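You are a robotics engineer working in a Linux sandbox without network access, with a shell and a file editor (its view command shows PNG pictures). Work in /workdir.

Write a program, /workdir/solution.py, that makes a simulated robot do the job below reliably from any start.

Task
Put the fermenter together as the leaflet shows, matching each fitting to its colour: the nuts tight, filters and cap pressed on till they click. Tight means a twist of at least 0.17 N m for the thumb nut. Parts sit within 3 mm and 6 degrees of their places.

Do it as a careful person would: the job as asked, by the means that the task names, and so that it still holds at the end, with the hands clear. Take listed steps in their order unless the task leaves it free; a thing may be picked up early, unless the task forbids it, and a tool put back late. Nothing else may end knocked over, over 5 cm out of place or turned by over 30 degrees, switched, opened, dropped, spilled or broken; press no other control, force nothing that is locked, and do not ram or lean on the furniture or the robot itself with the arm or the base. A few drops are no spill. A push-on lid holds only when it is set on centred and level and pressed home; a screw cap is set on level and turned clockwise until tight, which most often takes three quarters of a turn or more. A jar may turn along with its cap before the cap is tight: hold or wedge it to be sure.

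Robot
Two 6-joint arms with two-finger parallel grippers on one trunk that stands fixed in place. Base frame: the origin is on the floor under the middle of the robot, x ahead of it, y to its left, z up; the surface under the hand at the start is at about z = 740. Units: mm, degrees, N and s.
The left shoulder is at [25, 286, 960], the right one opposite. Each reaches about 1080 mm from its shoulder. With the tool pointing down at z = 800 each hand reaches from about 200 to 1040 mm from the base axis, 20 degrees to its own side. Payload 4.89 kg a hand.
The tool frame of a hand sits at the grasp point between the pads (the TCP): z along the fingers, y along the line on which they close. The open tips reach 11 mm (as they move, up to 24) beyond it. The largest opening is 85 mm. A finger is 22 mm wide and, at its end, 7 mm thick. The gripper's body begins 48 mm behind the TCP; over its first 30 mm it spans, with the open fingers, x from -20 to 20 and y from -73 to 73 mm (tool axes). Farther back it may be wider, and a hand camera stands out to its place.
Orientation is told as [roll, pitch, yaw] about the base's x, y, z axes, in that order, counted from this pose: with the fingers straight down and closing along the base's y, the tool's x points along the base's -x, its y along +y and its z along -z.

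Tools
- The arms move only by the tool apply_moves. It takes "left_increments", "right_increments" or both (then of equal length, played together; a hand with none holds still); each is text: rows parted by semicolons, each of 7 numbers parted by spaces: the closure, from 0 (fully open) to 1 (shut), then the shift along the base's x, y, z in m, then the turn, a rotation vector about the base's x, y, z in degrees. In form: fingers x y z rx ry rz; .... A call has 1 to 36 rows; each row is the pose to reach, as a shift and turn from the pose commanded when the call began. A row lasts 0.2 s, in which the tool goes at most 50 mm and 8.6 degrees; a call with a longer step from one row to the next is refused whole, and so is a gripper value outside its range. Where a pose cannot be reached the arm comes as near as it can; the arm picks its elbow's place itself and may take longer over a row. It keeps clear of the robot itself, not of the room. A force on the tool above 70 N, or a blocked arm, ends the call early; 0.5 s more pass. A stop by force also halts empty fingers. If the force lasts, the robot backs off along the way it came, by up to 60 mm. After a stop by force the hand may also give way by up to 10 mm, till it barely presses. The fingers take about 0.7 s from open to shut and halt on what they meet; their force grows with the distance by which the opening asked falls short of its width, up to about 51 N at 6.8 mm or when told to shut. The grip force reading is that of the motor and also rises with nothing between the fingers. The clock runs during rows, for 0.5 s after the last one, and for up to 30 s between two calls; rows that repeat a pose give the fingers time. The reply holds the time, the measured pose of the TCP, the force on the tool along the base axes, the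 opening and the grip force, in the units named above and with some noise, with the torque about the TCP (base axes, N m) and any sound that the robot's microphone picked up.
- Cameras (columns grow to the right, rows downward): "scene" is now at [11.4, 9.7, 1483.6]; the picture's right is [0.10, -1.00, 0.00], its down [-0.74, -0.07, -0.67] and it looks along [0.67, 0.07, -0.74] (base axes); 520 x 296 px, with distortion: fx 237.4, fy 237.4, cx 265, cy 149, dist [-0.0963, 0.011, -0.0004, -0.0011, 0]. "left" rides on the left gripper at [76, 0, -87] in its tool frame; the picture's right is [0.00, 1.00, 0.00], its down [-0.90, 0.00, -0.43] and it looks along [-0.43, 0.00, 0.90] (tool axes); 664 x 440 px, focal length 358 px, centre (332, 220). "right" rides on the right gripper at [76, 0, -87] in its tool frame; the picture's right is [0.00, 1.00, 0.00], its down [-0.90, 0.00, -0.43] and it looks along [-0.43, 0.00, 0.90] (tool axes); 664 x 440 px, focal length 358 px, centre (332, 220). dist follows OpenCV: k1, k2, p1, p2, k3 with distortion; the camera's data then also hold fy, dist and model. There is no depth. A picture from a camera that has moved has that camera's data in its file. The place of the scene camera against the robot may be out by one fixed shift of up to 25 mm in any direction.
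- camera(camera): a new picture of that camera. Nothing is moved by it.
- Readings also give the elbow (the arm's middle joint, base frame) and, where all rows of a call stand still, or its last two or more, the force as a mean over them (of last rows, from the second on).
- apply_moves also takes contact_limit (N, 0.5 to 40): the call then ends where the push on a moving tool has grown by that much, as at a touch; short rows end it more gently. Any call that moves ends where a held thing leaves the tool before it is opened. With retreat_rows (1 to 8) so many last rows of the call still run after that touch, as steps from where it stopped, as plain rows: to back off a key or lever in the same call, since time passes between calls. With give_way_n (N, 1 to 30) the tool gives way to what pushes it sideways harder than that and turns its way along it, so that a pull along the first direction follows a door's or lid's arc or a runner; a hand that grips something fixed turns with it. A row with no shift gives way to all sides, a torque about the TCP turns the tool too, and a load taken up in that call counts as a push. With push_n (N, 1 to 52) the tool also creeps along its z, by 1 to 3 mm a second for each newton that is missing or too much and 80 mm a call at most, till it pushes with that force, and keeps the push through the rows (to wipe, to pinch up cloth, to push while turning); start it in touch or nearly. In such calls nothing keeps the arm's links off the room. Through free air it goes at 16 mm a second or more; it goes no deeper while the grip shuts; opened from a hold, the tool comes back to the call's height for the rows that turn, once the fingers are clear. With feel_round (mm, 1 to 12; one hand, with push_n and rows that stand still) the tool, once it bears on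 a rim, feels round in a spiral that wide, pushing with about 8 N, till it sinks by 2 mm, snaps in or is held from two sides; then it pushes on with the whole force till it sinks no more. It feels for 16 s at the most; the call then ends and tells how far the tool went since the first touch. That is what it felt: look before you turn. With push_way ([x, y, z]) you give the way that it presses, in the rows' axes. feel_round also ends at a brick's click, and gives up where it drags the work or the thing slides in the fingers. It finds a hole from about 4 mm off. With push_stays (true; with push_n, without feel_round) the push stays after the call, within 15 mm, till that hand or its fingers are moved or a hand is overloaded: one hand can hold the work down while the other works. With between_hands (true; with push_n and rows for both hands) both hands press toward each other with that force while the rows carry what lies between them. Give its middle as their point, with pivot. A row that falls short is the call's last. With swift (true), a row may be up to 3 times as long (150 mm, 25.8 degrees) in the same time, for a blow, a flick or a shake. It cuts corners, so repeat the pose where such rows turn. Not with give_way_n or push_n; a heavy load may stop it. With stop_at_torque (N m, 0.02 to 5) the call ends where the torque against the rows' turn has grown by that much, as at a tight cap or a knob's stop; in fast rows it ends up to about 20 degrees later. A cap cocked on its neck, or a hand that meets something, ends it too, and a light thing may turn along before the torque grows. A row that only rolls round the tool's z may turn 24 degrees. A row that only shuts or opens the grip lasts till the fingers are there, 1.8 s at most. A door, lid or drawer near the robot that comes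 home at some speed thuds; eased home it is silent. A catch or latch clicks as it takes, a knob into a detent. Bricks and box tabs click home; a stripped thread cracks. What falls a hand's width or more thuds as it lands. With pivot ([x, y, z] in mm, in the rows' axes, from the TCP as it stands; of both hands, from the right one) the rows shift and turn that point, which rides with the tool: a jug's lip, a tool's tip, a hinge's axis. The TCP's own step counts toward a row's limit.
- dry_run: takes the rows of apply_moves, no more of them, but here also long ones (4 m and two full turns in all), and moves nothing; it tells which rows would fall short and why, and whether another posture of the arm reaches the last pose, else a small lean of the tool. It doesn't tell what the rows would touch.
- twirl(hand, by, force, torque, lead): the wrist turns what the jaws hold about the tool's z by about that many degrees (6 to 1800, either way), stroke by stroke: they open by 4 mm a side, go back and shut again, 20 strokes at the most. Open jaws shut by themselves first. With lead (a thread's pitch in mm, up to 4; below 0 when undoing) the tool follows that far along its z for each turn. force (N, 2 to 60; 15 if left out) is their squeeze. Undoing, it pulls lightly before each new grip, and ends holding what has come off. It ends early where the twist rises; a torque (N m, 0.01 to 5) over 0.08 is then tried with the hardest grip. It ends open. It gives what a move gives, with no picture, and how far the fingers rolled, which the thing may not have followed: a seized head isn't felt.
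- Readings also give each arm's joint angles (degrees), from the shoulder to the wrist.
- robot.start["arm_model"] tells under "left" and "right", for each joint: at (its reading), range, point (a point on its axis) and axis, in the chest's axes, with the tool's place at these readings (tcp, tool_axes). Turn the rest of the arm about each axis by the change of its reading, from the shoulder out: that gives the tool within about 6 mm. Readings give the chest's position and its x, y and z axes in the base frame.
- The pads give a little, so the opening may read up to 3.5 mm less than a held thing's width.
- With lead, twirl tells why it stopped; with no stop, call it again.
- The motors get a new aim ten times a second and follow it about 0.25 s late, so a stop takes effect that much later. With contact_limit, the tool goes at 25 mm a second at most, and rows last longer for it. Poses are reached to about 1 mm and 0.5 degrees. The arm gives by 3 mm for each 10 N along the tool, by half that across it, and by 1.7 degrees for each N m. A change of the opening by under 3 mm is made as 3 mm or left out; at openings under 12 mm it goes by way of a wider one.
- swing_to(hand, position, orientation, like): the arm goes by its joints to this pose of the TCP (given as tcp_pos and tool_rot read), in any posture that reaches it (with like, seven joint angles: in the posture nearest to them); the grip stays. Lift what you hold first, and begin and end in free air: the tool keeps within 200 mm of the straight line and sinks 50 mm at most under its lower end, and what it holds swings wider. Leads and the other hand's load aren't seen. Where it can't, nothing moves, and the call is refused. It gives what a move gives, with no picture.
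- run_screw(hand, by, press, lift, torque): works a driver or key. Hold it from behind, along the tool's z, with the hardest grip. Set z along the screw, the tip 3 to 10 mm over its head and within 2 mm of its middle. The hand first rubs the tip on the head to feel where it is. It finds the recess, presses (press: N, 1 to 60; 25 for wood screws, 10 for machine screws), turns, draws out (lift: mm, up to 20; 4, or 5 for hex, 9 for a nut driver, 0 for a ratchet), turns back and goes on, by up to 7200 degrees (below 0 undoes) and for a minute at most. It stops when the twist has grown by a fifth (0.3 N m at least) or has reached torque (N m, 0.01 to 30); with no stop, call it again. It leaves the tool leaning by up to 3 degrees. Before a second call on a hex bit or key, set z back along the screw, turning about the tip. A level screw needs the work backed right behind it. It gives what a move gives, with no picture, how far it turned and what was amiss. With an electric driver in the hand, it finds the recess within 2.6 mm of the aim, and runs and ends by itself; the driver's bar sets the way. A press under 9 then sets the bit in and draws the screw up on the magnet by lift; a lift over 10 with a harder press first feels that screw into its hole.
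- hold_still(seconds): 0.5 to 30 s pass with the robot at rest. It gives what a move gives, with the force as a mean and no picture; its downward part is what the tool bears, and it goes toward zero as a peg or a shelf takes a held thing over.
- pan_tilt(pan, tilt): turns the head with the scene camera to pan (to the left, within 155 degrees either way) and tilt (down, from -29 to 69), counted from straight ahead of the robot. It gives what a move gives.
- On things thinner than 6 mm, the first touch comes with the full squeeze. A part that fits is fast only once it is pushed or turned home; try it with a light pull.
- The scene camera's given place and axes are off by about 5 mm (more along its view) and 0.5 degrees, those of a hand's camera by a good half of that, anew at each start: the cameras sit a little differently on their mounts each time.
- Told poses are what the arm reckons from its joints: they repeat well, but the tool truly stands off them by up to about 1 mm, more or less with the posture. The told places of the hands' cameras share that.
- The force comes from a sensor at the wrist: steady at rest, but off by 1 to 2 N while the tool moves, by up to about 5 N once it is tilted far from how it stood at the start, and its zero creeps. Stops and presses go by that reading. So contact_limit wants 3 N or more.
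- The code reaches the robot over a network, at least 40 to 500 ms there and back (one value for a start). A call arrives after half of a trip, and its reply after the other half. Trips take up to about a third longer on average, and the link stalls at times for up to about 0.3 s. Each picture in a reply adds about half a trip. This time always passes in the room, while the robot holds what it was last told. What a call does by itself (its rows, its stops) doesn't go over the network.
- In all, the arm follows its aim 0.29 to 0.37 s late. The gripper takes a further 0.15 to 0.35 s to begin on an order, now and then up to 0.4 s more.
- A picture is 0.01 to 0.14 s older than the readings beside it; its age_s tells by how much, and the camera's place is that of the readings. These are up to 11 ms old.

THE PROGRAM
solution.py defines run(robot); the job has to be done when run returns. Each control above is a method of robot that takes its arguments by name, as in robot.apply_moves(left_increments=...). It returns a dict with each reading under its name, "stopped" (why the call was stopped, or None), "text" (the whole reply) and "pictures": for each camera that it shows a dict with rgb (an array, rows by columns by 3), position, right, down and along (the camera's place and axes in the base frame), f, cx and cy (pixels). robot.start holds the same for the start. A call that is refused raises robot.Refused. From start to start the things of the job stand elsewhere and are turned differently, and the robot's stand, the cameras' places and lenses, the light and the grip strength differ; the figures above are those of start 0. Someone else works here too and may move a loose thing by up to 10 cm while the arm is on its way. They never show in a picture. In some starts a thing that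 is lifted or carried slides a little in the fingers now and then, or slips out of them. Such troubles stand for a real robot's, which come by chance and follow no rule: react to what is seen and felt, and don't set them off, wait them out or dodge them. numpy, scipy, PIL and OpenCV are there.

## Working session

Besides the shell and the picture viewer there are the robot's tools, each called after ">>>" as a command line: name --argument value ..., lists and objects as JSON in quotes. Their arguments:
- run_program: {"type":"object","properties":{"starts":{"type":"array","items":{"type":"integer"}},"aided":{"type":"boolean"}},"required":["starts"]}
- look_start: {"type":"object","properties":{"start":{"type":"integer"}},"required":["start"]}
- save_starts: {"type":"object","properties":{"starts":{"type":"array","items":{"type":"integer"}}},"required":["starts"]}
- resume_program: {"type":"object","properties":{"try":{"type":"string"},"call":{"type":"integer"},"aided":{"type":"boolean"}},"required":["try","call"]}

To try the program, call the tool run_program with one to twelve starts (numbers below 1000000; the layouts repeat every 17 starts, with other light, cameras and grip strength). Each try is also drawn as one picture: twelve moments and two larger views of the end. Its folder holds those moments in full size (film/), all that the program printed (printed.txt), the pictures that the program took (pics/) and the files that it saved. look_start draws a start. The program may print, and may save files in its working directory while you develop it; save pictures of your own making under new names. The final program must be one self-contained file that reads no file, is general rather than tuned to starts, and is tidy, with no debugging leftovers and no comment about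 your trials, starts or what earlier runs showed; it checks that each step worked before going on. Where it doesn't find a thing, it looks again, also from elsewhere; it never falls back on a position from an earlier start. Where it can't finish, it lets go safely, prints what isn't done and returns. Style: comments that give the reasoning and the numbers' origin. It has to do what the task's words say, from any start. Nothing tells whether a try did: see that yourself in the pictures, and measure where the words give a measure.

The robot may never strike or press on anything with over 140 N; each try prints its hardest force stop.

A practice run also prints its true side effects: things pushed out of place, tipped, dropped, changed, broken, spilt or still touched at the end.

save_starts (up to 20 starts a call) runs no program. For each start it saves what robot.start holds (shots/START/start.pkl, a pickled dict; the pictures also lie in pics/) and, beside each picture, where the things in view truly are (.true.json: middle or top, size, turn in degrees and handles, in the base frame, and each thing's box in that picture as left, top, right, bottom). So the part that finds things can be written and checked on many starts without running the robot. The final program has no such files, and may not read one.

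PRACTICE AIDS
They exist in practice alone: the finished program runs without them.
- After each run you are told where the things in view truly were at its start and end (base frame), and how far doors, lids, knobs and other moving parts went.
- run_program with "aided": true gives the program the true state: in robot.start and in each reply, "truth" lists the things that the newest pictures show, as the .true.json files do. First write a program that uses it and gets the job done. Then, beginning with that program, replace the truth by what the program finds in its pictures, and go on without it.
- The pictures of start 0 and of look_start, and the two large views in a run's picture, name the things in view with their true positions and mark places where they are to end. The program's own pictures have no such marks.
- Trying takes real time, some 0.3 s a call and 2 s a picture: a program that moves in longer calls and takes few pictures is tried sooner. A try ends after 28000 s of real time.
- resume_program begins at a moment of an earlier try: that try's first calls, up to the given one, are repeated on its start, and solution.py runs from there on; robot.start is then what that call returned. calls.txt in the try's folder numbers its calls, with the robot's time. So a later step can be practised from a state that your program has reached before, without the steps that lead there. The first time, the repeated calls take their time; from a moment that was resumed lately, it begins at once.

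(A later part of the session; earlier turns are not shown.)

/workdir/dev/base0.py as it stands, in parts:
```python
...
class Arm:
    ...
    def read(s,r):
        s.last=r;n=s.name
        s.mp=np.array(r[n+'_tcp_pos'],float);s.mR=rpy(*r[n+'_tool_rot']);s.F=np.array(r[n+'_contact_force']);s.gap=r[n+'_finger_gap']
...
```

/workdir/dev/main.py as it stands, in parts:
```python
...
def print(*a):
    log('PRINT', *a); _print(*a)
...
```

>>> run_program --starts '[107,1022,1023,1026,1027,1028,1031,1032,1034,1035]' --aided true

```text
start 107: the program ran to its end; ended at 2360 s after 922 calls; force stops 0; side effects: none; picture: runs/022_start107/film.png
truly, at the start (base frame, mm): fermenter stand middle [612.0, 140.0, 807.0], turned -85.0 degrees; glass vessel middle [683.0, 325.0, 786.0], turned -78.0 degrees; baffle cage middle [673.0, 472.0, 781.0], turned -19.0 degrees; stirrer middle [447.0, -324.0, 754.0], turned 113.0 degrees; gasket middle [427.0, 175.0, 741.0], turned -20.0 degrees; head plate middle [513.0, 421.0, 752.0], turned -72.0 degrees; exhaust cooler middle [704.0, -53.0, 867.0], turned -90.0 degrees; acidity probe middle [704.0, -97.0, 827.0], turned -90.0 degrees; sampling pipe middle [705.0, -141.0, 828.0], turned -90.0 degrees; temperature probe middle [705.0, -185.0, 826.0], turned -90.0 degrees; oxygen probe middle [705.0, -229.0, 827.0], turned -90.0 degrees; air pipe middle [706.0, -273.0, 818.0], turned -90.0 degrees; stirrer motor middle [910.0, -202.0, 779.0], turned -167.0 degrees; thumb nut middle [440.0, 3.0, 745.0], turned -179.0 degrees; thumb nut middle [577.0, -353.0, 745.0], turned -167.0 degrees; thumb nut middle [719.0, -361.0, 745.0], turned 132.0 degrees
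truly, at the end (base frame, mm): fermenter stand middle [612.0, 140.0, 807.0], turned -85.0 degrees; glass vessel middle [612.0, 139.0, 805.0], turned -93.0 degrees; baffle cage middle [612.0, 139.0, 805.0], turned -86.0 degrees; stirrer middle [612.0, 139.0, 835.0], turned 154.0 degrees; head plate middle [608.0, 139.0, 874.0], turned -86.0 degrees; exhaust cooler middle [640.0, 159.0, 891.0], turned -98.0 degrees; acidity probe middle [582.0, 155.0, 851.0], turned -111.0 degrees; sampling pipe middle [609.0, 173.0, 852.0], turned -81.0 degrees; temperature probe middle [615.0, 105.0, 850.0], turned 70.0 degrees; oxygen probe middle [583.0, 120.0, 851.0], turned -24.0 degrees; air pipe middle [642.0, 125.0, 842.0], turned -52.0 degrees; stirrer motor middle [910.0, -202.0, 779.0], turned -167.0 degrees; thumb nut middle [658.0, 85.0, 874.0], turned -139.0 degrees; thumb nut middle [573.0, -308.0, 745.0], turned -177.0 degrees; thumb nut middle [549.0, 176.0, 874.0], turned -162.0 degrees; thumb nut middle [577.0, -223.0, 748.0], turned 175.0 degrees
Trying again: MISHAP nut.
Trying again: MISHAP temperature probe.
Trying again: MISHAP oxygen probe.
Trying again: MISHAP acidity probe.
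Trying again: MISHAP sampling pipe.
Trying again: MISHAP exhaust cooler.
Trying again: MISHAP air pipe.
Trying again: MISHAP exhaust filter.
Trying again: the exhaust filter is nowhere to be seen.
Trying again: the exhaust filter is nowhere to be seen.
Trying again: the exhaust filter is nowhere to be seen.
Trying again: the exhaust filter is nowhere to be seen.
FAILED y", line 1884, in persist
    return action(*arguments)
  File "solution.py", line 1872, in do
    self.mount(step)
    ~~~~~~~~~~^^^^^^
  File "solution.py", line 1789, in mount
    raise Setback(f"the {step.part} is nowhere to be seen")
<run_path>.Setback: the exhaust filter is nowhere to be seen

start 1022: the program ran to its end; ended at 1625 s after 624 calls; force stops 0; side effects: none; picture: runs/022_start1022/film.png
truly, at the start (base frame, mm): fermenter stand middle [703.0, 208.0, 814.0], turned -81.0 degrees; glass vessel middle [723.0, 392.0, 793.0], turned 17.0 degrees; baffle cage middle [723.0, 548.0, 788.0], turned 122.0 degrees; stirrer middle [433.0, 255.0, 761.0], turned -136.0 degrees; gasket middle [524.0, 405.0, 748.0], turned -80.0 degrees; head plate middle [541.0, 646.0, 759.0], turned 120.0 degrees; exhaust cooler middle [693.0, 0.0, 874.0], turned -75.0 degrees; acidity probe middle [705.0, -43.0, 833.0], turned -75.0 degrees; sampling pipe middle [716.0, -85.0, 835.0], turned -75.0 degrees; temperature probe middle [727.0, -128.0, 832.0], turned -75.0 degrees; oxygen probe middle [739.0, -170.0, 833.0], turned -75.0 degrees; air pipe middle [750.0, -213.0, 825.0], turned -75.0 degrees; stirrer motor middle [829.0, -170.0, 786.0], turned 139.0 degrees; thumb nut middle [458.0, 65.0, 752.0], turned -45.0 degrees; thumb nut middle [487.0, -30.0, 752.0], turned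 -178.0 degrees; thumb nut middle [539.0, -255.0, 752.0], turned -117.0 degrees
truly, at the end (base frame, mm): fermenter stand middle [703.0, 208.0, 814.0], turned -81.0 degrees; glass vessel middle [702.0, 209.0, 812.0], turned 5.0 degrees; baffle cage middle [703.0, 209.0, 812.0], turned 37.0 degrees; gasket middle [702.0, 210.0, 860.0], turned -91.0 degrees; head plate middle [700.0, 209.0, 881.0], turned -81.0 degrees; acidity probe middle [672.0, 222.0, 857.0], turned -66.0 degrees; sampling pipe middle [698.0, 242.0, 859.0], turned 24.0 degrees; temperature probe middle [709.0, 176.0, 856.0], turned -117.0 degrees; oxygen probe middle [677.0, 188.0, 857.0], turned -16.0 degrees; air pipe middle [735.0, 197.0, 849.0], turned -14.0 degrees; stirrer motor middle [703.0, 209.0, 920.0], turned 178.0 degrees; thumb nut middle [651.0, 159.0, 880.0], turned 156.0 degrees; thumb nut middle [735.0, 273.0, 880.0], turned 54.0 degrees; thumb nut middle [638.0, 240.0, 880.0], turned 60.0 degrees; thumb nut middle [752.0, 156.0, 879.0], turned -108.0 degrees; air filter middle [736.0, 196.0, 930.0], turned -112.0 degrees
END

start 1023: the program ran to its end; ended at 2076 s after 800 calls; force stops 0; side effects: none; picture: runs/022_start1023/film.png
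truly, at the start (base frame, mm): fermenter stand middle [680.0, 185.0, 807.0], turned -86.0 degrees; glass vessel middle [702.0, 382.0, 786.0], turned -150.0 degrees; baffle cage middle [822.0, 558.0, 781.0], turned -48.0 degrees; stirrer middle [452.0, 247.0, 753.0], turned 98.0 degrees; gasket middle [542.0, 361.0, 741.0], turned -87.0 degrees; head plate middle [517.0, 513.0, 752.0], turned 3.0 degrees; exhaust cooler middle [778.0, 47.0, 867.0], turned -88.0 degrees; acidity probe middle [780.0, 3.0, 826.0], turned -88.0 degrees; sampling pipe middle [782.0, -41.0, 828.0], turned -88.0 degrees; temperature probe middle [783.0, -85.0, 825.0], turned -88.0 degrees; oxygen probe middle [785.0, -129.0, 826.0], turned -88.0 degrees; air pipe middle [787.0, -173.0, 818.0], turned -88.0 degrees; stirrer motor middle [569.0, -195.0, 779.0], turned -12.0 degrees; thumb nut middle [596.0, -77.0, 745.0], turned -109.0 degrees; thumb nut middle [722.0, -157.0, 745.0], turned -1.0 degrees; thumb nut middle [628.0, -270.0, 745.0], turned 34.0 degrees
truly, at the end (base frame, mm): fermenter stand middle [680.0, 185.0, 807.0], turned -86.0 degrees; glass vessel middle [680.0, 184.0, 805.0], turned -146.0 degrees; baffle cage middle [679.0, 184.0, 805.0], turned -85.0 degrees; gasket middle [680.0, 185.0, 853.0], turned -82.0 degrees; head plate middle [677.0, 186.0, 874.0], turned -86.0 degrees; acidity probe middle [650.0, 201.0, 850.0], turned -83.0 degrees; temperature probe middle [683.0, 151.0, 849.0], turned -53.0 degrees; oxygen probe middle [652.0, 167.0, 850.0], turned -143.0 degrees; air pipe middle [711.0, 171.0, 842.0], turned -34.0 degrees; stirrer motor middle [681.0, 185.0, 913.0], turned 32.0 degrees; thumb nut middle [725.0, 129.0, 872.0], turned 99.0 degrees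; thumb nut middle [624.0, 140.0, 873.0], turned 59.0 degrees; thumb nut middle [618.0, 222.0, 873.0], turned 119.0 degrees; thumb nut middle [717.0, 247.0, 873.0], turned 92.0 degrees; air filter middle [711.0, 171.0, 923.0], turned -125.0 degrees; exhaust filter middle [708.0, 205.0, 945.0], turned 27.0 degrees
Trying again: the gasket no longer lay as it had been seen.
END

start 1026: the program ran to its end; ended at 1917 s after 645 calls; force stops 0; side effects: none; picture: runs/022_start1026/film.png
truly, at the start (base frame, mm): fermenter stand middle [468.0, 130.0, 812.0], turned -86.0 degrees; glass vessel middle [542.0, 312.0, 791.0], turned 13.0 degrees; baffle cage middle [697.0, 419.0, 786.0], turned -73.0 degrees; stirrer middle [426.0, -130.0, 758.0], turned 0.0 degrees; gasket middle [360.0, 322.0, 746.0], turned -101.0 degrees; head plate middle [375.0, 514.0, 757.0], turned -141.0 degrees; exhaust cooler middle [545.0, -72.0, 872.0], turned -87.0 degrees; acidity probe middle [548.0, -116.0, 831.0], turned -87.0 degrees; sampling pipe middle [550.0, -160.0, 833.0], turned -87.0 degrees; temperature probe middle [553.0, -203.0, 830.0], turned -87.0 degrees; oxygen probe middle [556.0, -247.0, 831.0], turned -87.0 degrees; air pipe middle [558.0, -291.0, 823.0], turned -87.0 degrees; stirrer motor middle [362.0, -153.0, 784.0], turned -80.0 degrees; thumb nut middle [318.0, -23.0, 750.0], turned 155.0 degrees; thumb nut middle [637.0, -90.0, 750.0], turned -31.0 degrees; thumb nut middle [352.0, -285.0, 750.0], turned -117.0 degrees
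truly, at the end (base frame, mm): fermenter stand middle [468.0, 129.0, 812.0], turned -86.0 degrees; glass vessel middle [469.0, 129.0, 810.0], turned -3.0 degrees; baffle cage middle [469.0, 130.0, 810.0], turned -85.0 degrees; gasket middle [469.0, 130.0, 858.0], turned -138.0 degrees; head plate middle [465.0, 130.0, 879.0], turned -86.0 degrees; exhaust cooler middle [497.0, 149.0, 896.0], turned -73.0 degrees; acidity probe middle [438.0, 145.0, 855.0], turned -73.0 degrees; sampling pipe middle [466.0, 164.0, 857.0], turned -33.0 degrees; temperature probe middle [471.0, 97.0, 854.0], turned -123.0 degrees; oxygen probe middle [440.0, 111.0, 855.0], turned -22.0 degrees; air pipe middle [499.0, 115.0, 847.0], turned -22.0 degrees; stirrer motor middle [468.0, 129.0, 918.0], turned -26.0 degrees; thumb nut middle [513.0, 73.0, 878.0], turned -72.0 degrees; thumb nut middle [505.0, 191.0, 878.0], turned 12.0 degrees; thumb nut middle [412.0, 84.0, 878.0], turned -60.0 degrees; thumb nut middle [407.0, 167.0, 878.0], turned -126.0 degrees
END

start 1027: the program ran to its end; ended at 1767 s after 625 calls; force stops 0; side effects: none; picture: runs/022_start1027/film.png
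truly, at the start (base frame, mm): fermenter stand middle [831.0, -63.0, 819.0], turned 77.0 degrees; glass vessel middle [879.0, 165.0, 798.0], turned -77.0 degrees; baffle cage middle [1007.0, 362.0, 793.0], turned 110.0 degrees; stirrer middle [681.0, 184.0, 766.0], turned -159.0 degrees; gasket middle [706.0, 195.0, 753.0], turned -81.0 degrees; head plate middle [738.0, 387.0, 764.0], turned -8.0 degrees; exhaust cooler middle [817.0, -211.0, 879.0], turned -97.0 degrees; acidity probe middle [812.0, -255.0, 839.0], turned -97.0 degrees; sampling pipe middle [807.0, -299.0, 840.0], turned -97.0 degrees; temperature probe middle [802.0, -343.0, 838.0], turned -97.0 degrees; oxygen probe middle [797.0, -386.0, 839.0], turned -97.0 degrees; air pipe middle [792.0, -430.0, 830.0], turned -97.0 degrees; stirrer motor middle [635.0, -366.0, 791.0], turned -93.0 degrees; thumb nut middle [608.0, -192.0, 757.0], turned -80.0 degrees; thumb nut middle [483.0, -368.0, 757.0], turned 173.0 degrees; thumb nut middle [680.0, 26.0, 757.0], turned -168.0 degrees
truly, at the end (base frame, mm): fermenter stand middle [831.0, -63.0, 819.0], turned 76.0 degrees; glass vessel middle [832.0, -62.0, 817.0], turned -167.0 degrees; baffle cage middle [833.0, -62.0, 817.0], turned -37.0 degrees; gasket middle [831.0, -62.0, 865.0], turned -94.0 degrees; head plate middle [834.0, -63.0, 886.0], turned 76.0 degrees; exhaust cooler middle [798.0, -72.0, 903.0], turned -131.0 degrees; acidity probe middle [856.0, -86.0, 863.0], turned -96.0 degrees; sampling pipe middle [822.0, -96.0, 864.0], turned -50.0 degrees; temperature probe middle [839.0, -30.0, 862.0], turned 19.0 degrees; oxygen probe middle [863.0, -53.0, 863.0], turned -31.0 degrees; air pipe middle [806.0, -39.0, 854.0], turned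 -40.0 degrees; stirrer motor middle [831.0, -62.0, 925.0], turned -86.0 degrees; thumb nut middle [777.0, -110.0, 885.0], turned -56.0 degrees; thumb nut middle [879.0, -117.0, 885.0], turned 151.0 degrees; thumb nut middle [898.0, -36.0, 885.0], turned 134.0 degrees; thumb nut middle [805.0, 4.0, 885.0], turned 18.0 degrees
END

start 1028: the program ran to its end; ended at 1714 s after 620 calls; force stops 0; side effects: none; picture: runs/022_start1028/film.png
truly, at the start (base frame, mm): fermenter stand middle [742.0, 232.0, 817.0], turned -79.0 degrees; glass vessel middle [823.0, 440.0, 795.0], turned -171.0 degrees; baffle cage middle [885.0, 660.0, 790.0], turned 58.0 degrees; stirrer middle [728.0, -240.0, 763.0], turned -47.0 degrees; gasket middle [684.0, 396.0, 750.0], turned 101.0 degrees; head plate middle [623.0, 614.0, 761.0], turned 129.0 degrees; exhaust cooler middle [871.0, 55.0, 876.0], turned -83.0 degrees; acidity probe middle [876.0, 11.0, 836.0], turned -83.0 degrees; sampling pipe middle [881.0, -32.0, 837.0], turned -83.0 degrees; temperature probe middle [887.0, -76.0, 835.0], turned -83.0 degrees; oxygen probe middle [892.0, -120.0, 836.0], turned -83.0 degrees; air pipe middle [897.0, -163.0, 827.0], turned -83.0 degrees; stirrer motor middle [794.0, 39.0, 788.0], turned 68.0 degrees; thumb nut middle [784.0, -121.0, 754.0], turned -48.0 degrees; thumb nut middle [681.0, -28.0, 754.0], turned 148.0 degrees; thumb nut middle [781.0, 94.0, 754.0], turned 153.0 degrees
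truly, at the end (base frame, mm): fermenter stand middle [742.0, 232.0, 817.0], turned -79.0 degrees; glass vessel middle [741.0, 232.0, 814.0], turned -179.0 degrees; baffle cage middle [740.0, 232.0, 814.0], turned 34.0 degrees; gasket middle [741.0, 232.0, 862.0], turned 102.0 degrees; head plate middle [738.0, 232.0, 883.0], turned -79.0 degrees; acidity probe middle [709.0, 244.0, 860.0], turned -62.0 degrees; sampling pipe middle [735.0, 266.0, 861.0], turned -149.0 degrees; temperature probe middle [748.0, 199.0, 859.0], turned -113.0 degrees; oxygen probe middle [715.0, 210.0, 860.0], turned -148.0 degrees; air pipe middle [773.0, 221.0, 851.0], turned -52.0 degrees; stirrer motor middle [741.0, 232.0, 922.0], turned 79.0 degrees; thumb nut middle [676.0, 262.0, 882.0], turned -26.0 degrees; thumb nut middle [793.0, 182.0, 882.0], turned 146.0 degrees; thumb nut middle [771.0, 298.0, 882.0], turned -156.0 degrees; thumb nut middle [691.0, 180.0, 882.0], turned 137.0 degrees; air filter middle [773.0, 221.0, 932.0], turned -132.0 degrees
END

start 1031: the program ran to its end; ended at 1550 s after 594 calls; force stops 0; side effects: none; picture: runs/022_start1031/film.png
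truly, at the start (base frame, mm): fermenter stand middle [672.0, 367.0, 813.0], turned 27.0 degrees; glass vessel middle [641.0, 577.0, 792.0], turned -89.0 degrees; baffle cage middle [580.0, 745.0, 787.0], turned 116.0 degrees; stirrer middle [548.0, -35.0, 760.0], turned 159.0 degrees; gasket middle [469.0, 545.0, 747.0], turned -2.0 degrees; head plate middle [399.0, 731.0, 758.0], turned 38.0 degrees; exhaust cooler middle [722.0, 188.0, 873.0], turned -81.0 degrees; acidity probe middle [729.0, 144.0, 833.0], turned -81.0 degrees; sampling pipe middle [736.0, 101.0, 834.0], turned -81.0 degrees; temperature probe middle [743.0, 57.0, 832.0], turned -81.0 degrees; oxygen probe middle [750.0, 14.0, 833.0], turned -81.0 degrees; air pipe middle [758.0, -29.0, 824.0], turned -81.0 degrees; stirrer motor middle [785.0, 240.0, 785.0], turned -172.0 degrees; thumb nut middle [505.0, 297.0, 751.0], turned 136.0 degrees; thumb nut middle [630.0, 203.0, 751.0], turned 17.0 degrees; thumb nut middle [456.0, 251.0, 751.0], turned 169.0 degrees
truly, at the end (base frame, mm): fermenter stand middle [672.0, 367.0, 813.0], turned 27.0 degrees; glass vessel middle [672.0, 367.0, 811.0], turned -92.0 degrees; baffle cage middle [673.0, 367.0, 811.0], turned 19.0 degrees; gasket middle [673.0, 367.0, 859.0], turned -36.0 degrees; head plate middle [673.0, 363.0, 880.0], turned 27.0 degrees; exhaust cooler middle [643.0, 384.0, 897.0], turned -4.0 degrees; acidity probe middle [670.0, 332.0, 857.0], turned 46.0 degrees; sampling pipe middle [641.0, 351.0, 858.0], turned -75.0 degrees; oxygen probe middle [700.0, 348.0, 857.0], turned -94.0 degrees; air pipe middle [674.0, 400.0, 848.0], turned -65.0 degrees; stirrer motor middle [672.0, 367.0, 919.0], turned 114.0 degrees; thumb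 nut middle [662.0, 295.0, 879.0], turned 159.0 degrees; thumb nut middle [735.0, 333.0, 879.0], turned 63.0 degrees; thumb nut middle [601.0, 377.0, 879.0], turned 175.0 degrees; air filter middle [674.0, 400.0, 929.0], turned 66.0 degrees; exhaust filter middle [643.0, 384.0, 951.0], turned 2.0 degrees
END

start 1032: the program ran to its end; ended at 1665 s after 595 calls; force stops 0; side effects: none; picture: runs/022_start1032/film.png
truly, at the start (base frame, mm): fermenter stand middle [617.0, 190.0, 810.0], turned -87.0 degrees; glass vessel middle [615.0, 376.0, 788.0], turned -179.0 degrees; baffle cage middle [674.0, 593.0, 783.0], turned 82.0 degrees; stirrer middle [501.0, -155.0, 756.0], turned -27.0 degrees; gasket middle [439.0, 242.0, 743.0], turned 174.0 degrees; head plate middle [496.0, 634.0, 754.0], turned 60.0 degrees; exhaust cooler middle [764.0, 5.0, 869.0], turned -88.0 degrees; acidity probe middle [766.0, -39.0, 829.0], turned -88.0 degrees; sampling pipe middle [767.0, -83.0, 830.0], turned -88.0 degrees; temperature probe middle [769.0, -127.0, 828.0], turned -88.0 degrees; oxygen probe middle [770.0, -171.0, 829.0], turned -88.0 degrees; air pipe middle [772.0, -215.0, 820.0], turned -88.0 degrees; stirrer motor middle [521.0, -51.0, 781.0], turned 159.0 degrees; thumb nut middle [476.0, 113.0, 748.0], turned 99.0 degrees; thumb nut middle [548.0, -272.0, 748.0], turned 103.0 degrees; thumb nut middle [611.0, -109.0, 748.0], turned -171.0 degrees
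truly, at the end (base frame, mm): fermenter stand middle [617.0, 190.0, 810.0], turned -87.0 degrees; glass vessel middle [616.0, 190.0, 807.0], turned -176.0 degrees; baffle cage middle [616.0, 190.0, 807.0], turned 32.0 degrees; gasket middle [617.0, 190.0, 855.0], turned 166.0 degrees; head plate middle [613.0, 190.0, 876.0], turned -87.0 degrees; acidity probe middle [586.0, 205.0, 853.0], turned -44.0 degrees; temperature probe middle [618.0, 156.0, 852.0], turned -55.0 degrees; oxygen probe middle [587.0, 171.0, 853.0], turned -145.0 degrees; air pipe middle [646.0, 175.0, 844.0], turned -35.0 degrees; stirrer motor middle [616.0, 190.0, 915.0], turned -168.0 degrees; thumb nut middle [556.0, 228.0, 875.0], turned 118.0 degrees; thumb nut middle [560.0, 146.0, 875.0], turned 131.0 degrees; thumb nut middle [655.0, 251.0, 875.0], turned -76.0 degrees; thumb nut middle [661.0, 133.0, 875.0], turned 103.0 degrees; air filter middle [646.0, 175.0, 925.0], turned -148.0 degrees; exhaust filter middle [645.0, 208.0, 947.0], turned 22.0 degrees
Trying again: the cage no longer lay as it had been seen.
END

start 1034: the program ran to its end; ended at 1744 s after 654 calls; force stops 0; side effects: none; picture: runs/022_start1034/film.png
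truly, at the start (base frame, mm): fermenter stand middle [648.0, -48.0, 815.0], turned -99.0 degrees; glass vessel middle [861.0, 55.0, 793.0], turned -101.0 degrees; baffle cage middle [963.0, 300.0, 788.0], turned -56.0 degrees; stirrer middle [585.0, 120.0, 761.0], turned 55.0 degrees; gasket middle [623.0, 181.0, 748.0], turned -134.0 degrees; head plate middle [750.0, 410.0, 759.0], turned -2.0 degrees; exhaust cooler middle [824.0, -183.0, 874.0], turned -95.0 degrees; acidity probe middle [820.0, -227.0, 834.0], turned -95.0 degrees; sampling pipe middle [816.0, -270.0, 835.0], turned -95.0 degrees; temperature probe middle [812.0, -314.0, 833.0], turned -95.0 degrees; oxygen probe middle [807.0, -358.0, 834.0], turned -95.0 degrees; air pipe middle [803.0, -402.0, 825.0], turned -95.0 degrees; stirrer motor middle [540.0, -545.0, 786.0], turned -150.0 degrees; thumb nut middle [856.0, -76.0, 753.0], turned 28.0 degrees; thumb nut middle [542.0, -262.0, 753.0], turned 177.0 degrees; thumb nut middle [525.0, 11.0, 753.0], turned -22.0 degrees
truly, at the end (base frame, mm): fermenter stand middle [648.0, -49.0, 815.0], turned -99.0 degrees; glass vessel middle [647.0, -49.0, 812.0], turned -79.0 degrees; baffle cage middle [648.0, -49.0, 812.0], turned -98.0 degrees; head plate middle [644.0, -49.0, 881.0], turned -99.0 degrees; acidity probe middle [621.0, -28.0, 858.0], turned -55.0 degrees; sampling pipe middle [652.0, -16.0, 859.0], turned -45.0 degrees; temperature probe middle [642.0, -83.0, 857.0], turned -64.0 degrees; oxygen probe middle [615.0, -61.0, 858.0], turned -35.0 degrees; stirrer motor middle [647.0, -50.0, 920.0], turned -130.0 degrees; thumb nut middle [698.0, 3.0, 880.0], turned 128.0 degrees; thumb nut middle [679.0, -114.0, 880.0], turned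 148.0 degrees; thumb nut middle [583.0, -80.0, 880.0], turned -41.0 degrees; thumb nut middle [596.0, 1.0, 880.0], turned 165.0 degrees; air filter middle [673.0, -71.0, 930.0], turned -59.0 degrees; exhaust filter middle [679.0, -37.0, 952.0], turned -147.0 degrees; pipe cap middle [652.0, -16.0, 920.0], turned -167.0 degrees
Trying again: the fingers met something on their way down to the exhaust filter.
END

start 1035: the program ran to its end; ended at 1823 s after 670 calls; force stops 0; side effects: none; picture: runs/022_start1035/film.png
truly, at the start (base frame, mm): fermenter stand middle [684.0, -83.0, 812.0], turned -106.0 degrees; glass vessel middle [769.0, 98.0, 791.0], turned -92.0 degrees; baffle cage middle [850.0, 310.0, 786.0], turned 154.0 degrees; stirrer middle [496.0, -189.0, 759.0], turned -4.0 degrees; gasket middle [526.0, 2.0, 746.0], turned 80.0 degrees; head plate middle [589.0, 250.0, 757.0], turned 126.0 degrees; exhaust cooler middle [716.0, -230.0, 872.0], turned -104.0 degrees; acidity probe middle [705.0, -273.0, 832.0], turned -104.0 degrees; sampling pipe middle [695.0, -315.0, 833.0], turned -104.0 degrees; temperature probe middle [685.0, -358.0, 831.0], turned -104.0 degrees; oxygen probe middle [674.0, -401.0, 832.0], turned -104.0 degrees; air pipe middle [664.0, -444.0, 823.0], turned -104.0 degrees; stirrer motor middle [705.0, -550.0, 784.0], turned 179.0 degrees; thumb nut middle [588.0, 87.0, 750.0], turned 6.0 degrees; thumb nut middle [577.0, -342.0, 750.0], turned -166.0 degrees; thumb nut middle [488.0, -336.0, 750.0], turned -112.0 degrees
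truly, at the end (base frame, mm): fermenter stand middle [684.0, -83.0, 812.0], turned -106.0 degrees; glass vessel middle [684.0, -82.0, 810.0], turned -87.0 degrees; baffle cage middle [684.0, -82.0, 810.0], turned 140.0 degrees; stirrer middle [684.0, -83.0, 840.0], turned 109.0 degrees; gasket middle [684.0, -82.0, 858.0], turned 64.0 degrees; head plate middle [681.0, -82.0, 879.0], turned -106.0 degrees; exhaust cooler middle [717.0, -75.0, 896.0], turned -129.0 degrees; acidity probe middle [660.0, -59.0, 856.0], turned -60.0 degrees; sampling pipe middle [694.0, -50.0, 858.0], turned -60.0 degrees; temperature probe middle [675.0, -116.0, 855.0], turned -69.0 degrees; oxygen probe middle [651.0, -91.0, 856.0], turned -170.0 degrees; air pipe middle [708.0, -107.0, 847.0], turned -39.0 degrees; stirrer motor middle [684.0, -83.0, 918.0], turned -167.0 degrees; thumb nut middle [639.0, -27.0, 879.0], turned -144.0 degrees; thumb nut middle [616.0, -107.0, 878.0], turned -65.0 degrees; thumb nut middle [707.0, -151.0, 878.0], turned 83.0 degrees
END
```

```bash
cd /workdir/runs/022_start107; grep -n "MISHAP\|=== step" log.txt | cut -c1-170 | tail -32; awk '/MISHAP exhaust filter/{f=1} f' log.txt | cut -c1-170 | head -40; python3 - <<'EOF'
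import json
last=None
for l in open('truth.txt'):
    c,t=json.loads(l)
    for x in (t if isinstance(t,list) else sum(t.values(),[])):
        if 'exhaust filter' in x.get('name',''):
            s=str({k:v for k,v in x.items() if k not in('box',)})
            if s!=last: print(c,s[:250]); last=s
EOF
```

```text
95:[38 121s] === step 0 vessel real 349
111:[57 165s] === step 1 cage real 386
124:[71 203s] === step 2 stirrer real 425
139:[87 246s] === step 3 gasket real 463
152:[102 282s] === step 4 head plate real 490
164:[116 315s] MISHAP nut [414.7 -98.7 745.7] right cost 10.8 open 34.6 | yaw -50 lean -60 slack 373 | yaw -90 lean 30 slack 251 [ 600.  -169.   748.7]
187:[146 418s] MISHAP nut [ 603.1 -160.6  747.9] right cost 5.6 open 34.6 | yaw -90 lean -46 slack 376 | yaw 40 lean 45 slack 474 [ 600. -160.  755.]
193:    thing = job.things[-1]; plan = best_plan(job.arms, thing, goal, 10, job.others(thing), job.table); log('MISHAP', describe(plan)); job.carry(plan)
205:[151 432s] === step 5 nut real 692
246:[202 570s] === step 6 nut real 836
251:[212 592s] PRINT Trying again: MISHAP nut.
289:[262 731s] === step 9 temperature probe real 1036
294:[272 752s] PRINT Trying again: MISHAP temperature probe.
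316:[297 821s] === step 10 oxygen probe real 1109
321:[306 838s] PRINT Trying again: MISHAP oxygen probe.
343:[331 904s] === step 11 acidity probe real 1194
348:[341 930s] PRINT Trying again: MISHAP acidity probe.
370:[365 996s] === step 12 sampling pipe real 1278
375:[375 1018s] PRINT Trying again: MISHAP sampling pipe.
397:[399 1083s] === step 13 exhaust cooler real 1352
402:[409 1108s] PRINT Trying again: MISHAP exhaust cooler.
424:[433 1166s] === step 14 air pipe real 1422
429:[443 1188s] PRINT Trying again: MISHAP air pipe.
451:[468 1255s] MISHAP cap [ 619.2 -310.4  745.9] right cost 12.1 open 23 | yaw -60 lean -60 slack 205 | yaw 90 lean 30 slack 421 [460.  29. 745.]
474:[487 1329s] MISHAP cap [460.3  19.9 743.7] right cost 9.2 open 23 | yaw 89 lean -44 slack 158 | yaw 30 lean 45 slack 469 [460.  20. 755.]
498:[505 1369s] === step 15 cap real 1661
541:[546 1501s] === step 16 exhaust filter real 1827
549:[556 1524s] PRINT Trying again: MISHAP exhaust filter.
[556 1524s] PRINT Trying again: MISHAP exhaust filter.
[559 1534s]   refit head plate 0.80 [0.1 0.1 0.3] [ 0.   0.  -0.1]
[626 1686s]   refit head plate 0.83 [ 0.2  0.  -0.1] [0.  0.  0.1]
[626 1686s]     warily 0.08 0.46
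[626 1686s]   inspect exhaust filter 0.46 [-5.8  3.4 -8.1] [ 4.3 -9.  -0. ]
[628 1690s]   refit head plate 0.85 [-0.4  0.1  0. ] [ 0.  0. -0.]
[628 1690s]     warily 0.07 0.51
[628 1690s]   inspect exhaust filter 0.51 [-3.  -7.9 -7.5] [ 5.3 -1.9 -0. ]
[630 1696s]   refit head plate 0.79 [ 0.5 -0.6  0.2] [0. 0. 0.]
[630 1696s]     warily 0.21 0.29
[630 1696s]   inspect exhaust filter 0.21 [-2.5  1.2 -0.2] [0. 0. 0.]
[630 1696s] PRINT Trying again: the exhaust filter is nowhere to be seen.
[632 1702s]   refit head plate 0.52 [-0.4  0.6  0.2] [ 0.  0. -0.]
[699 1852s]   refit head plate 0.74 [ 0.4  0.  -0.2] [ 0.  0. -0.]
[699 1852s]     warily 0.07 0.22
[699 1852s]   inspect exhaust filter 0.22 [-3.8  2.4 -5.5] [  2.9 -10.5  -0. ]
[701 1856s]   refit head plate 0.85 [-0.4 -0.  -0.1] [0.  0.  0.1]
[701 1856s]     warily 0.09 0.46
[701 1856s]   inspect exhaust filter 0.46 [-2.7 -8.  -6.4] [ 3.2 -2.2 -0. ]
[703 1863s]   refit head plate 0.77 [ 0.5 -0.7  0.1] [0. 0. 0.]
[703 1863s]     warily 0.14 0.31
[703 1863s]   inspect exhaust filter 0.31 [-3.   7.8 -8.5] [1.9 3.9 0. ]
[703 1863s] PRINT Trying again: the exhaust filter is nowhere to be seen.
[705 1868s]   refit head plate 0.52 [-0.5  0.9  0.1] [ 0.   0.  -0.1]
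[772 2018s]   refit head plate 0.83 [ 0.3 -0.4 -0.3] [0. 0. 0.]
[772 2018s]     warily 0.07 0.41
[772 2018s]   inspect exhaust filter 0.41 [-6.3  3.9 -7.7] [ 5.2 -7.3 -0. ]
[774 2022s]   refit head plate 0.84 [-0.5  0.2 -0.1] [0. 0. 0.]
[774 2022s]     warily 0.11 0.47
[774 2022s]   inspect exhaust filter 0.47 [-4.1 -8.8 -5.1] [8.3 2.  0. ]
[776 2028s]   refit head plate 0.79 [ 0.6 -0.4  0.1] [0. 0. 0.]
[776 2028s]     warily 0.21 0.29
[776 2028s]   inspect exhaust filter 0.21 [-2.6  1.  -0.3] [0. 0. 0.]
[776 2028s] PRINT Trying again: the exhaust filter is nowhere to be seen.
[778 2034s]   refit head plate 0.61 [-0.3  0.5  0.3] [ 0.   0.  -0.1]
[845 2184s]   refit head plate 0.84 [ 0.2  0.  -0.3] [0. 0. 0.]
[845 2184s]     warily 0.07 0.43
[845 2184s]   inspect exhaust filter 0.43 [-6.3  3.3 -8.7] [ 4.5 -6.3 -0. ]
[847 2188s]   refit head plate 0.85 [-0.5 -0.  -0.1] [0. 0. 0.]
[847 2188s]     warily 0.07 0.39
```

View /workdir/runs/022_start107/film.png

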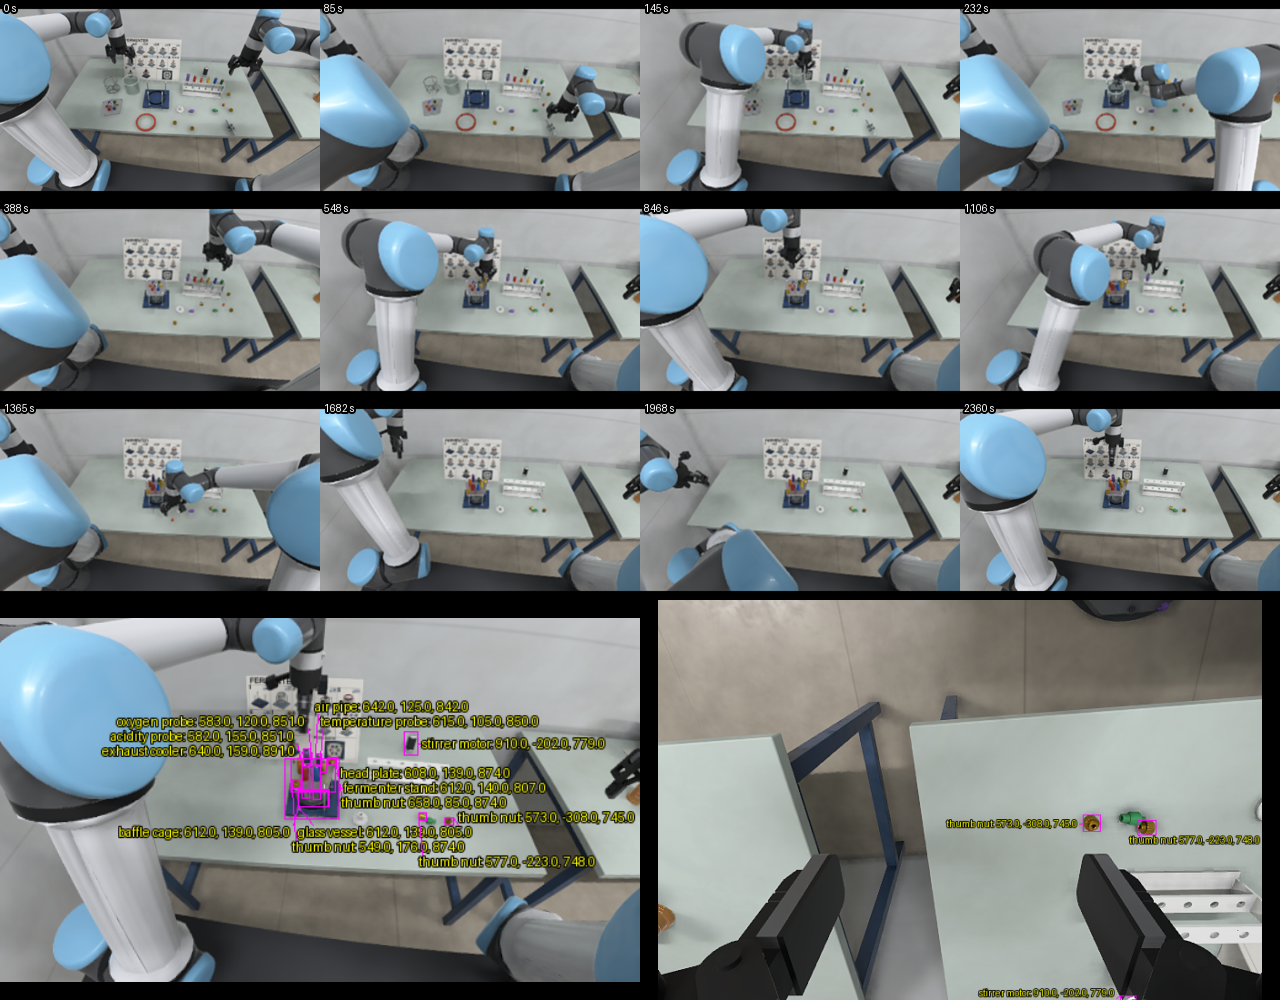

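```bash
cd /workdir/runs/022_start107; head -c 600 truth.txt; echo; python3 - <<'EOF'
import json
last=None
for l in open('truth.txt'):
    c,t=json.loads(l)
    for x in t:
        s=json.dumps(x)
        if 'exhaust filter' in s:
            s=str({k:v for k,v in x.items() if 'box' not in k})
            if s!=last: print(c,s[:250]); last=s
EOF
sed -n 541,552p log.txt | cut -c1-200; grep -n '!!' log.txt | cut -c1-150 | tail; sed -n 164,206p log.txt | cut -c1-170
```

```text
[4, [{"name": "fermenter stand", "centre": [612.0, 140.0, 807.0], "size": [170.0, 156.0, 142.0], "yaw": -85.0, "tilt": 0, "foot_top_z": [736.0, 878.0]}, {"name": "glass vessel", "centre": [683.0, 325.0, 786.0], "size": [114.0, 114.0, 100.0], "yaw": -78.0, "tilt": 0, "foot_top_z": [736.0, 836.0]}, {"name": "baffle cage", "centre": [673.0, 472.0, 781.0], "size": [98.0, 98.0, 90.0], "yaw": -19.0, "tilt": 0, "foot_top_z": [736.0, 826.0]}, {"name": "stirrer", "centre": [447.0, -324.0, 754.0], "size": [40.0, 35.0, 106.0], "yaw": 113.0, "tilt": 90, "foot_top_z": [736.0, 772.0]}, {"name": "gasket", "c
[546 1501s] === step 16 exhaust filter real 1827
[546 1501s] plan exhaust filter [538.9 -95.1 747.2] right cost 5.5 open 33 | yaw 110 lean 29 slack 361 | yaw -56 lean -60 slack 85 [639.9 159.2 926.9]
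[549 1511s]   refit exhaust filter 0.74 [-0.7 -0.1 -0.3] [-0.2 -0.1  0.1]
[549 1511s]     ends 0.74 0.55
[551 1515s]   refit exhaust filter 0.78 [ 0.1 -0.2  0.3] [-0.1 -0.   0. ]
[551 1515s]     ends 0.78 0.54
[553 1519s]   gripped 22.00 22 [-0.2 -0.6  1.2] [0.  0.  0.3]
[556 1524s]     !! thud, thud, thud None
[556 1524s] PRINT Trying again: MISHAP exhaust filter.
[559 1534s]   refit head plate 0.80 [0.1 0.1 0.3] [ 0.   0.  -0.1]
[626 1686s]   refit head plate 0.83 [ 0.2  0.  -0.1] [0.  0.  0.1]
[626 1686s]     warily 0.08 0.46
539:[544 1497s]     !! snap None
548:[556 1524s]     !! thud, thud, thud None
[116 315s] MISHAP nut [414.7 -98.7 745.7] right cost 10.8 open 34.6 | yaw -50 lean -60 slack 373 | yaw -90 lean 30 slack 251 [ 600.  -169.   748.7]
[119 353s]   refit nut 0.92 [ 0.4 -0.6 -0.1] [0. 0. 0.]
[121 357s]   refit nut 0.89 [-0.   0.2 -0.1] [0. 0. 0.]
[123 362s]   gripped 23.90 23.60 [ 0.4 -1.9  6. ] [ 0.7 -0.3  0.6]
[126 368s]     warily 0.77 0.79
[126 368s]   hold 0.77 [-0.4 -0.   0.8] [0.  0.2 0. ] 23.90 [-0.3  0.3 -0.6]
[128 373s]   lowered 7 [ 0.4 -0.5  0.3] [0.2 0.2 0.6] False
[142 410s] sighted nut 0.61 [ 603.4 -159.9  746. ]
[144 414s]   refit nut 0.55 [-3.1 -2.2  0.1] [0. 0. 0.]
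[144 414s]   refit nut 0.54 [-0.  -0.   0.2] [0. 0. 0.]
[144 414s]   refit nut 0.71 [ 0.1  0.1 -0.2] [ 0.9 -0.   0.1]
[144 414s]   refit nut 0.40 [-0.4 -0.3 -0. ] [0. 0. 0.]
[144 414s]   confirm [(0.55, 0), (0.54, 0), (0.71, 89), (0.4, 180)]
[146 418s]   refit nut 0.45 [1.8 0.5 0.4] [0. 0. 0.]
[146 418s]   refit nut 0.46 [1.8 0.7 0.4] [0. 0. 0.]
[146 418s]   refit nut 0.69 [-0.4 -0.  -0.6] [ 0.4  0.  -0. ]
[146 418s]   refit nut 0.37 [0.4 0.3 0. ] [0. 0. 0.]
[146 418s]   refit nut 0.44 [-0.1 -2.3  0.2] [0. 0. 0.]
[146 418s]   refit nut 0.68 [ 0.1  0.6 -0.7] [ 0.8  0.  -0.2]
[146 418s]   refit nut 0.38 [ 3.9 -1.1  0.1] [0. 0. 0.]
[146 418s]   confirm [(0.45, 0), (0.46, 0), (0.69, 89), (0.37, 180), (0.44, 0), (0.68, 89), (0.38, 180)]
[146 418s]     ends 0.71 0.34
[146 418s]   refit nut 0.71 [0.6 0.1 0. ] [0.1 0.  0. ]
[146 418s] MISHAP nut [ 603.1 -160.6  747.9] right cost 5.6 open 34.6 | yaw -90 lean -46 slack 376 | yaw 40 lean 45 slack 474 [ 600. -160.  755.]
[149 428s]   refit nut 0.72 [-0.1 -0.7 -0. ] [-0.2 -0.  -0.3]
[149 428s]     ends 0.69 0.29
[151 432s]   refit nut 0.02 [ 0.6  0.3 -0.1] [ 0.5 -0.   0.6]
[151 432s] Traceback (most recent call last):
  File "solution.py", line 1983, in mishap
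    thing = job.things[-1]; plan = best_plan(job.arms, thing, goal, 10, job.others(thing), job.table); log('MISHAP', describe(plan)); job.carry(plan)
                                                                                                                                      ~~~~~~~~~^^^^^^
  File "solution.py", line 1664, in carry
    self.pick(plan)
    ~~~~~~~~~^^^^^^
  File "solution.py", line 1573, in pick
    self.sight(thing, arm.shoot(), 1.5)
    ~~~~~~~~~~^^^^^^^^^^^^^^^^^^^^^^^^^
  File "solution.py", line 1566, in sight
    raise Setback(f"the {thing.name} no longer lay as it had been seen")
<run_path>.Setback: the nut no longer lay as it had been seen

[151 432s] === step 5 nut real 692
[156 446s] sighted nut 0.56 [ 577.  -222.3  748.6]
```

```bash
cd /workdir; cat > dev/chk.py <<'EOF'
import sys,json,re,numpy as np
for d in sys.argv[1:]:
    L=[json.loads(l) for l in open(d+'/truth.txt')]
    last={}; nuts={}
    for c,t in L:
        for x in t:
            if x['name']=='thumb nut': continue
            last[x['name']]=(c,x)
    st=last['fermenter stand'][1]; s=np.array(st['centre'])
    for c,t in L:
        for x in t:
            if x['name']=='thumb nut' and x['centre'][2]>s[2]+55 and np.hypot(*(np.array(x['centre'])-s)[:2])<80:
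                v=np.array(x['centre'])-s; nuts[int((np.degrees(np.arctan2(v[1],v[0]))-st['yaw'])%360//90)]=(int(v[2]),x['tilt'])
    log=open(d+'/log.txt').read()
    print(d[-9:], ' '.join(f"{k.split()[0][:4]}{k.split()[-1][0]}:{x['centre'][2]-s[2]:.0f}/{x['tilt']}" for k,(c,x) in last.items() if np.hypot(*(np.array(x['centre'])-s)[:2])<60), list(nuts.values()), 'snaps',log.count('!! snap'), 'rel',re.findall(r'released (\S+)',log)[-4:], 'missing',re.findall(r'missing (.*)',log))
EOF
python3 dev/chk.py runs/022_start10[23]?; grep -B8 -A8 "met something" runs/022_start1034/log.txt | cut -c1-170
```

```text
start1022 ferms:0/0 glasv:-2/0 baffc:-2/0 stirs:28/0 gaskg:46/0 headp:67/0 exhac:84/0 acidp:43/0 sampp:45/0 tempp:42/0 oxygp:43/0 airp:35/0 stirm:106/0 [(66, 0), (66, 0), (66, 0)] snaps 3 rel ['0.33', '0.28', '0.34', '0.28'] missing ["['stirrer', 'air filter', 'exhaust filter', 'oxygen probe']"]
start1023 ferms:0/0 glasv:-2/0 baffc:-2/0 stirs:28/1 gaskg:46/0 headp:67/0 exhac:84/0 acidp:43/0 sampp:45/0 tempp:42/0 oxygp:43/0 airp:35/0 stirm:106/0 [(65, 0), (66, 0), (66, 0)] snaps 3 rel ['0.43', '0.28', '0.29', '0.31'] missing ["['cage', 'air filter', 'exhaust filter']"]
start1026 ferms:0/0 glasv:-2/0 baffc:-2/0 stirs:28/0 gaskg:46/0 headp:67/0 exhac:84/0 acidp:43/0 sampp:45/0 tempp:42/0 oxygp:43/0 airp:35/0 stirm:106/0 [(66, 0), (66, 0), (66, 0), (66, 0)] snaps 3 rel ['0.48', '0.28', '0.33', '0.29'] missing ["['stirrer', 'exhaust filter']"]
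start1027 ferms:0/0 glasv:-2/0 baffc:-2/0 stirs:28/0 gaskg:46/0 headp:67/0 exhac:84/0 acidp:44/0 sampp:45/0 tempp:43/0 oxygp:44/0 airp:35/0 stirm:106/0 [(66, 0), (66, 0), (66, 0)] snaps 3 rel ['0.27', '0.27', '0.45', '0.33'] missing ["['stirrer', 'air filter', 'air pipe', 'oxygen probe']"]
start1028 ferms:0/0 glasv:-3/0 baffc:-3/0 stirs:27/0 gaskg:45/0 headp:66/0 exhac:83/0 acidp:43/0 sampp:44/0 tempp:42/0 oxygp:43/0 airp:34/0 stirm:105/0 exhaf:137/0 airf:115/0 [(65, 0), (65, 0), (65, 0), (65, 0)] snaps 3 rel ['0.24', '0.32', '0.45', '0.35'] missing ["['stirrer', 'air filter', 'sampling pipe', 'temperature probe']"]
start1031 ferms:0/0 glasv:-2/0 baffc:-2/0 stirs:28/1 gaskg:46/0 headp:67/0 exhac:84/0 acidp:44/0 sampp:45/0 tempp:43/0 oxygp:44/0 airp:35/0 stirm:106/0 [(66, 0), (66, 0), (66, 0)] snaps 3 rel ['0.36', '0.30', '0.31', '0.31'] missing ["['stirrer', 'air filter', 'exhaust filter']"]
start1032 ferms:0/0 glasv:-3/0 baffc:-3/0 stirs:27/0 gaskg:45/0 headp:66/0 exhac:83/0 acidp:43/0 sampp:44/0 tempp:42/0 oxygp:43/0 airp:34/0 stirm:105/0 [(65, 0), (65, 0), (65, 0)] snaps 3 rel ['0.30', '0.27', '0.33', '0.36'] missing ["['stirrer', 'exhaust filter']"]
start1034 ferms:0/0 glasv:-3/0 baffc:-3/0 stirs:27/0 gaskg:45/0 headp:66/0 exhac:83/0 acidp:43/0 sampp:44/0 tempp:42/0 oxygp:43/0 airp:34/0 stirm:105/0 [(65, 0), (65, 0), (65, 0), (65, 0)] snaps 3 rel ['0.37', '0.30', '0.27', '0.35'] missing ["['exhaust filter', 'oxygen probe']"]
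start1035 ferms:0/0 glasv:-2/0 baffc:-2/0 stirs:28/0 gaskg:46/0 headp:67/0 exhac:84/0 acidp:44/0 sampp:46/0 tempp:43/0 oxygp:44/0 airp:35/0 stirm:106/0 [(66, 0), (67, 0), (66, 0)] snaps 3 rel ['0.41', '0.24', '0.33', '0.28'] missing ["['stirrer', 'exhaust filter']"]
[570 1511s]   confirm [(0.24, 180), (0.59, 91), (0.25, 0), (0.18, 0), (0.25, 180), (0.59, 90), (0.11, 90), (0.24, 0), (0.25, 180)]
[570 1511s]     ends 0.59 0.44
[570 1511s]   refit exhaust filter 0.63 [ 0.  -0.1 -0.3] [-0.   0.3 -0.4]
[570 1511s] plan exhaust filter [620.  117.2 753.2] left cost 5.3 open 33 | yaw -0 lean -46 slack 82 | yaw -29 lean 45 slack 296 [678.1 -37.6 934. ]
[572 1517s]   refit exhaust filter 0.65 [-1.   0.2 -0.6] [-0.  -0.8  0.3]
[572 1517s]     ends 0.65 0.53
[574 1521s]   refit exhaust filter 0.67 [ 0.3 -0.1 -0.4] [ 0.  -0.4  0. ]
[574 1521s]     ends 0.67 0.46
[575 1524s] PRINT Trying again: the fingers met something on their way down to the exhaust filter.
[578 1534s]   refit head plate 0.62 [-0.3 -0.5  0.2] [ 0.   0.  -0.2]
[581 1544s] sighted exhaust filter 0.62 [617.8 117.4 761. ]
[583 1548s]   refit exhaust filter 0.33 [-1.   0.1 -0. ] [0. 0. 0.]
[583 1548s]   refit exhaust filter 0.67 [ 0.1 -0.  -0.1] [ 0.   0.6 -0. ]
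[583 1548s]   refit exhaust filter 0.35 [ 0.3 -0.   0.1] [0. 0. 0.]
[583 1548s]   refit exhaust filter 0.33 [ 0.8 -0.2  0. ] [0. 0. 0.]
[583 1548s]   confirm [(0.33, 180), (0.67, 91), (0.35, 0), (0.33, 180)]
[585 1553s]   refit exhaust filter 0.24 [ 1.4 -0.4 -0.3] [0. 0. 0.]
```

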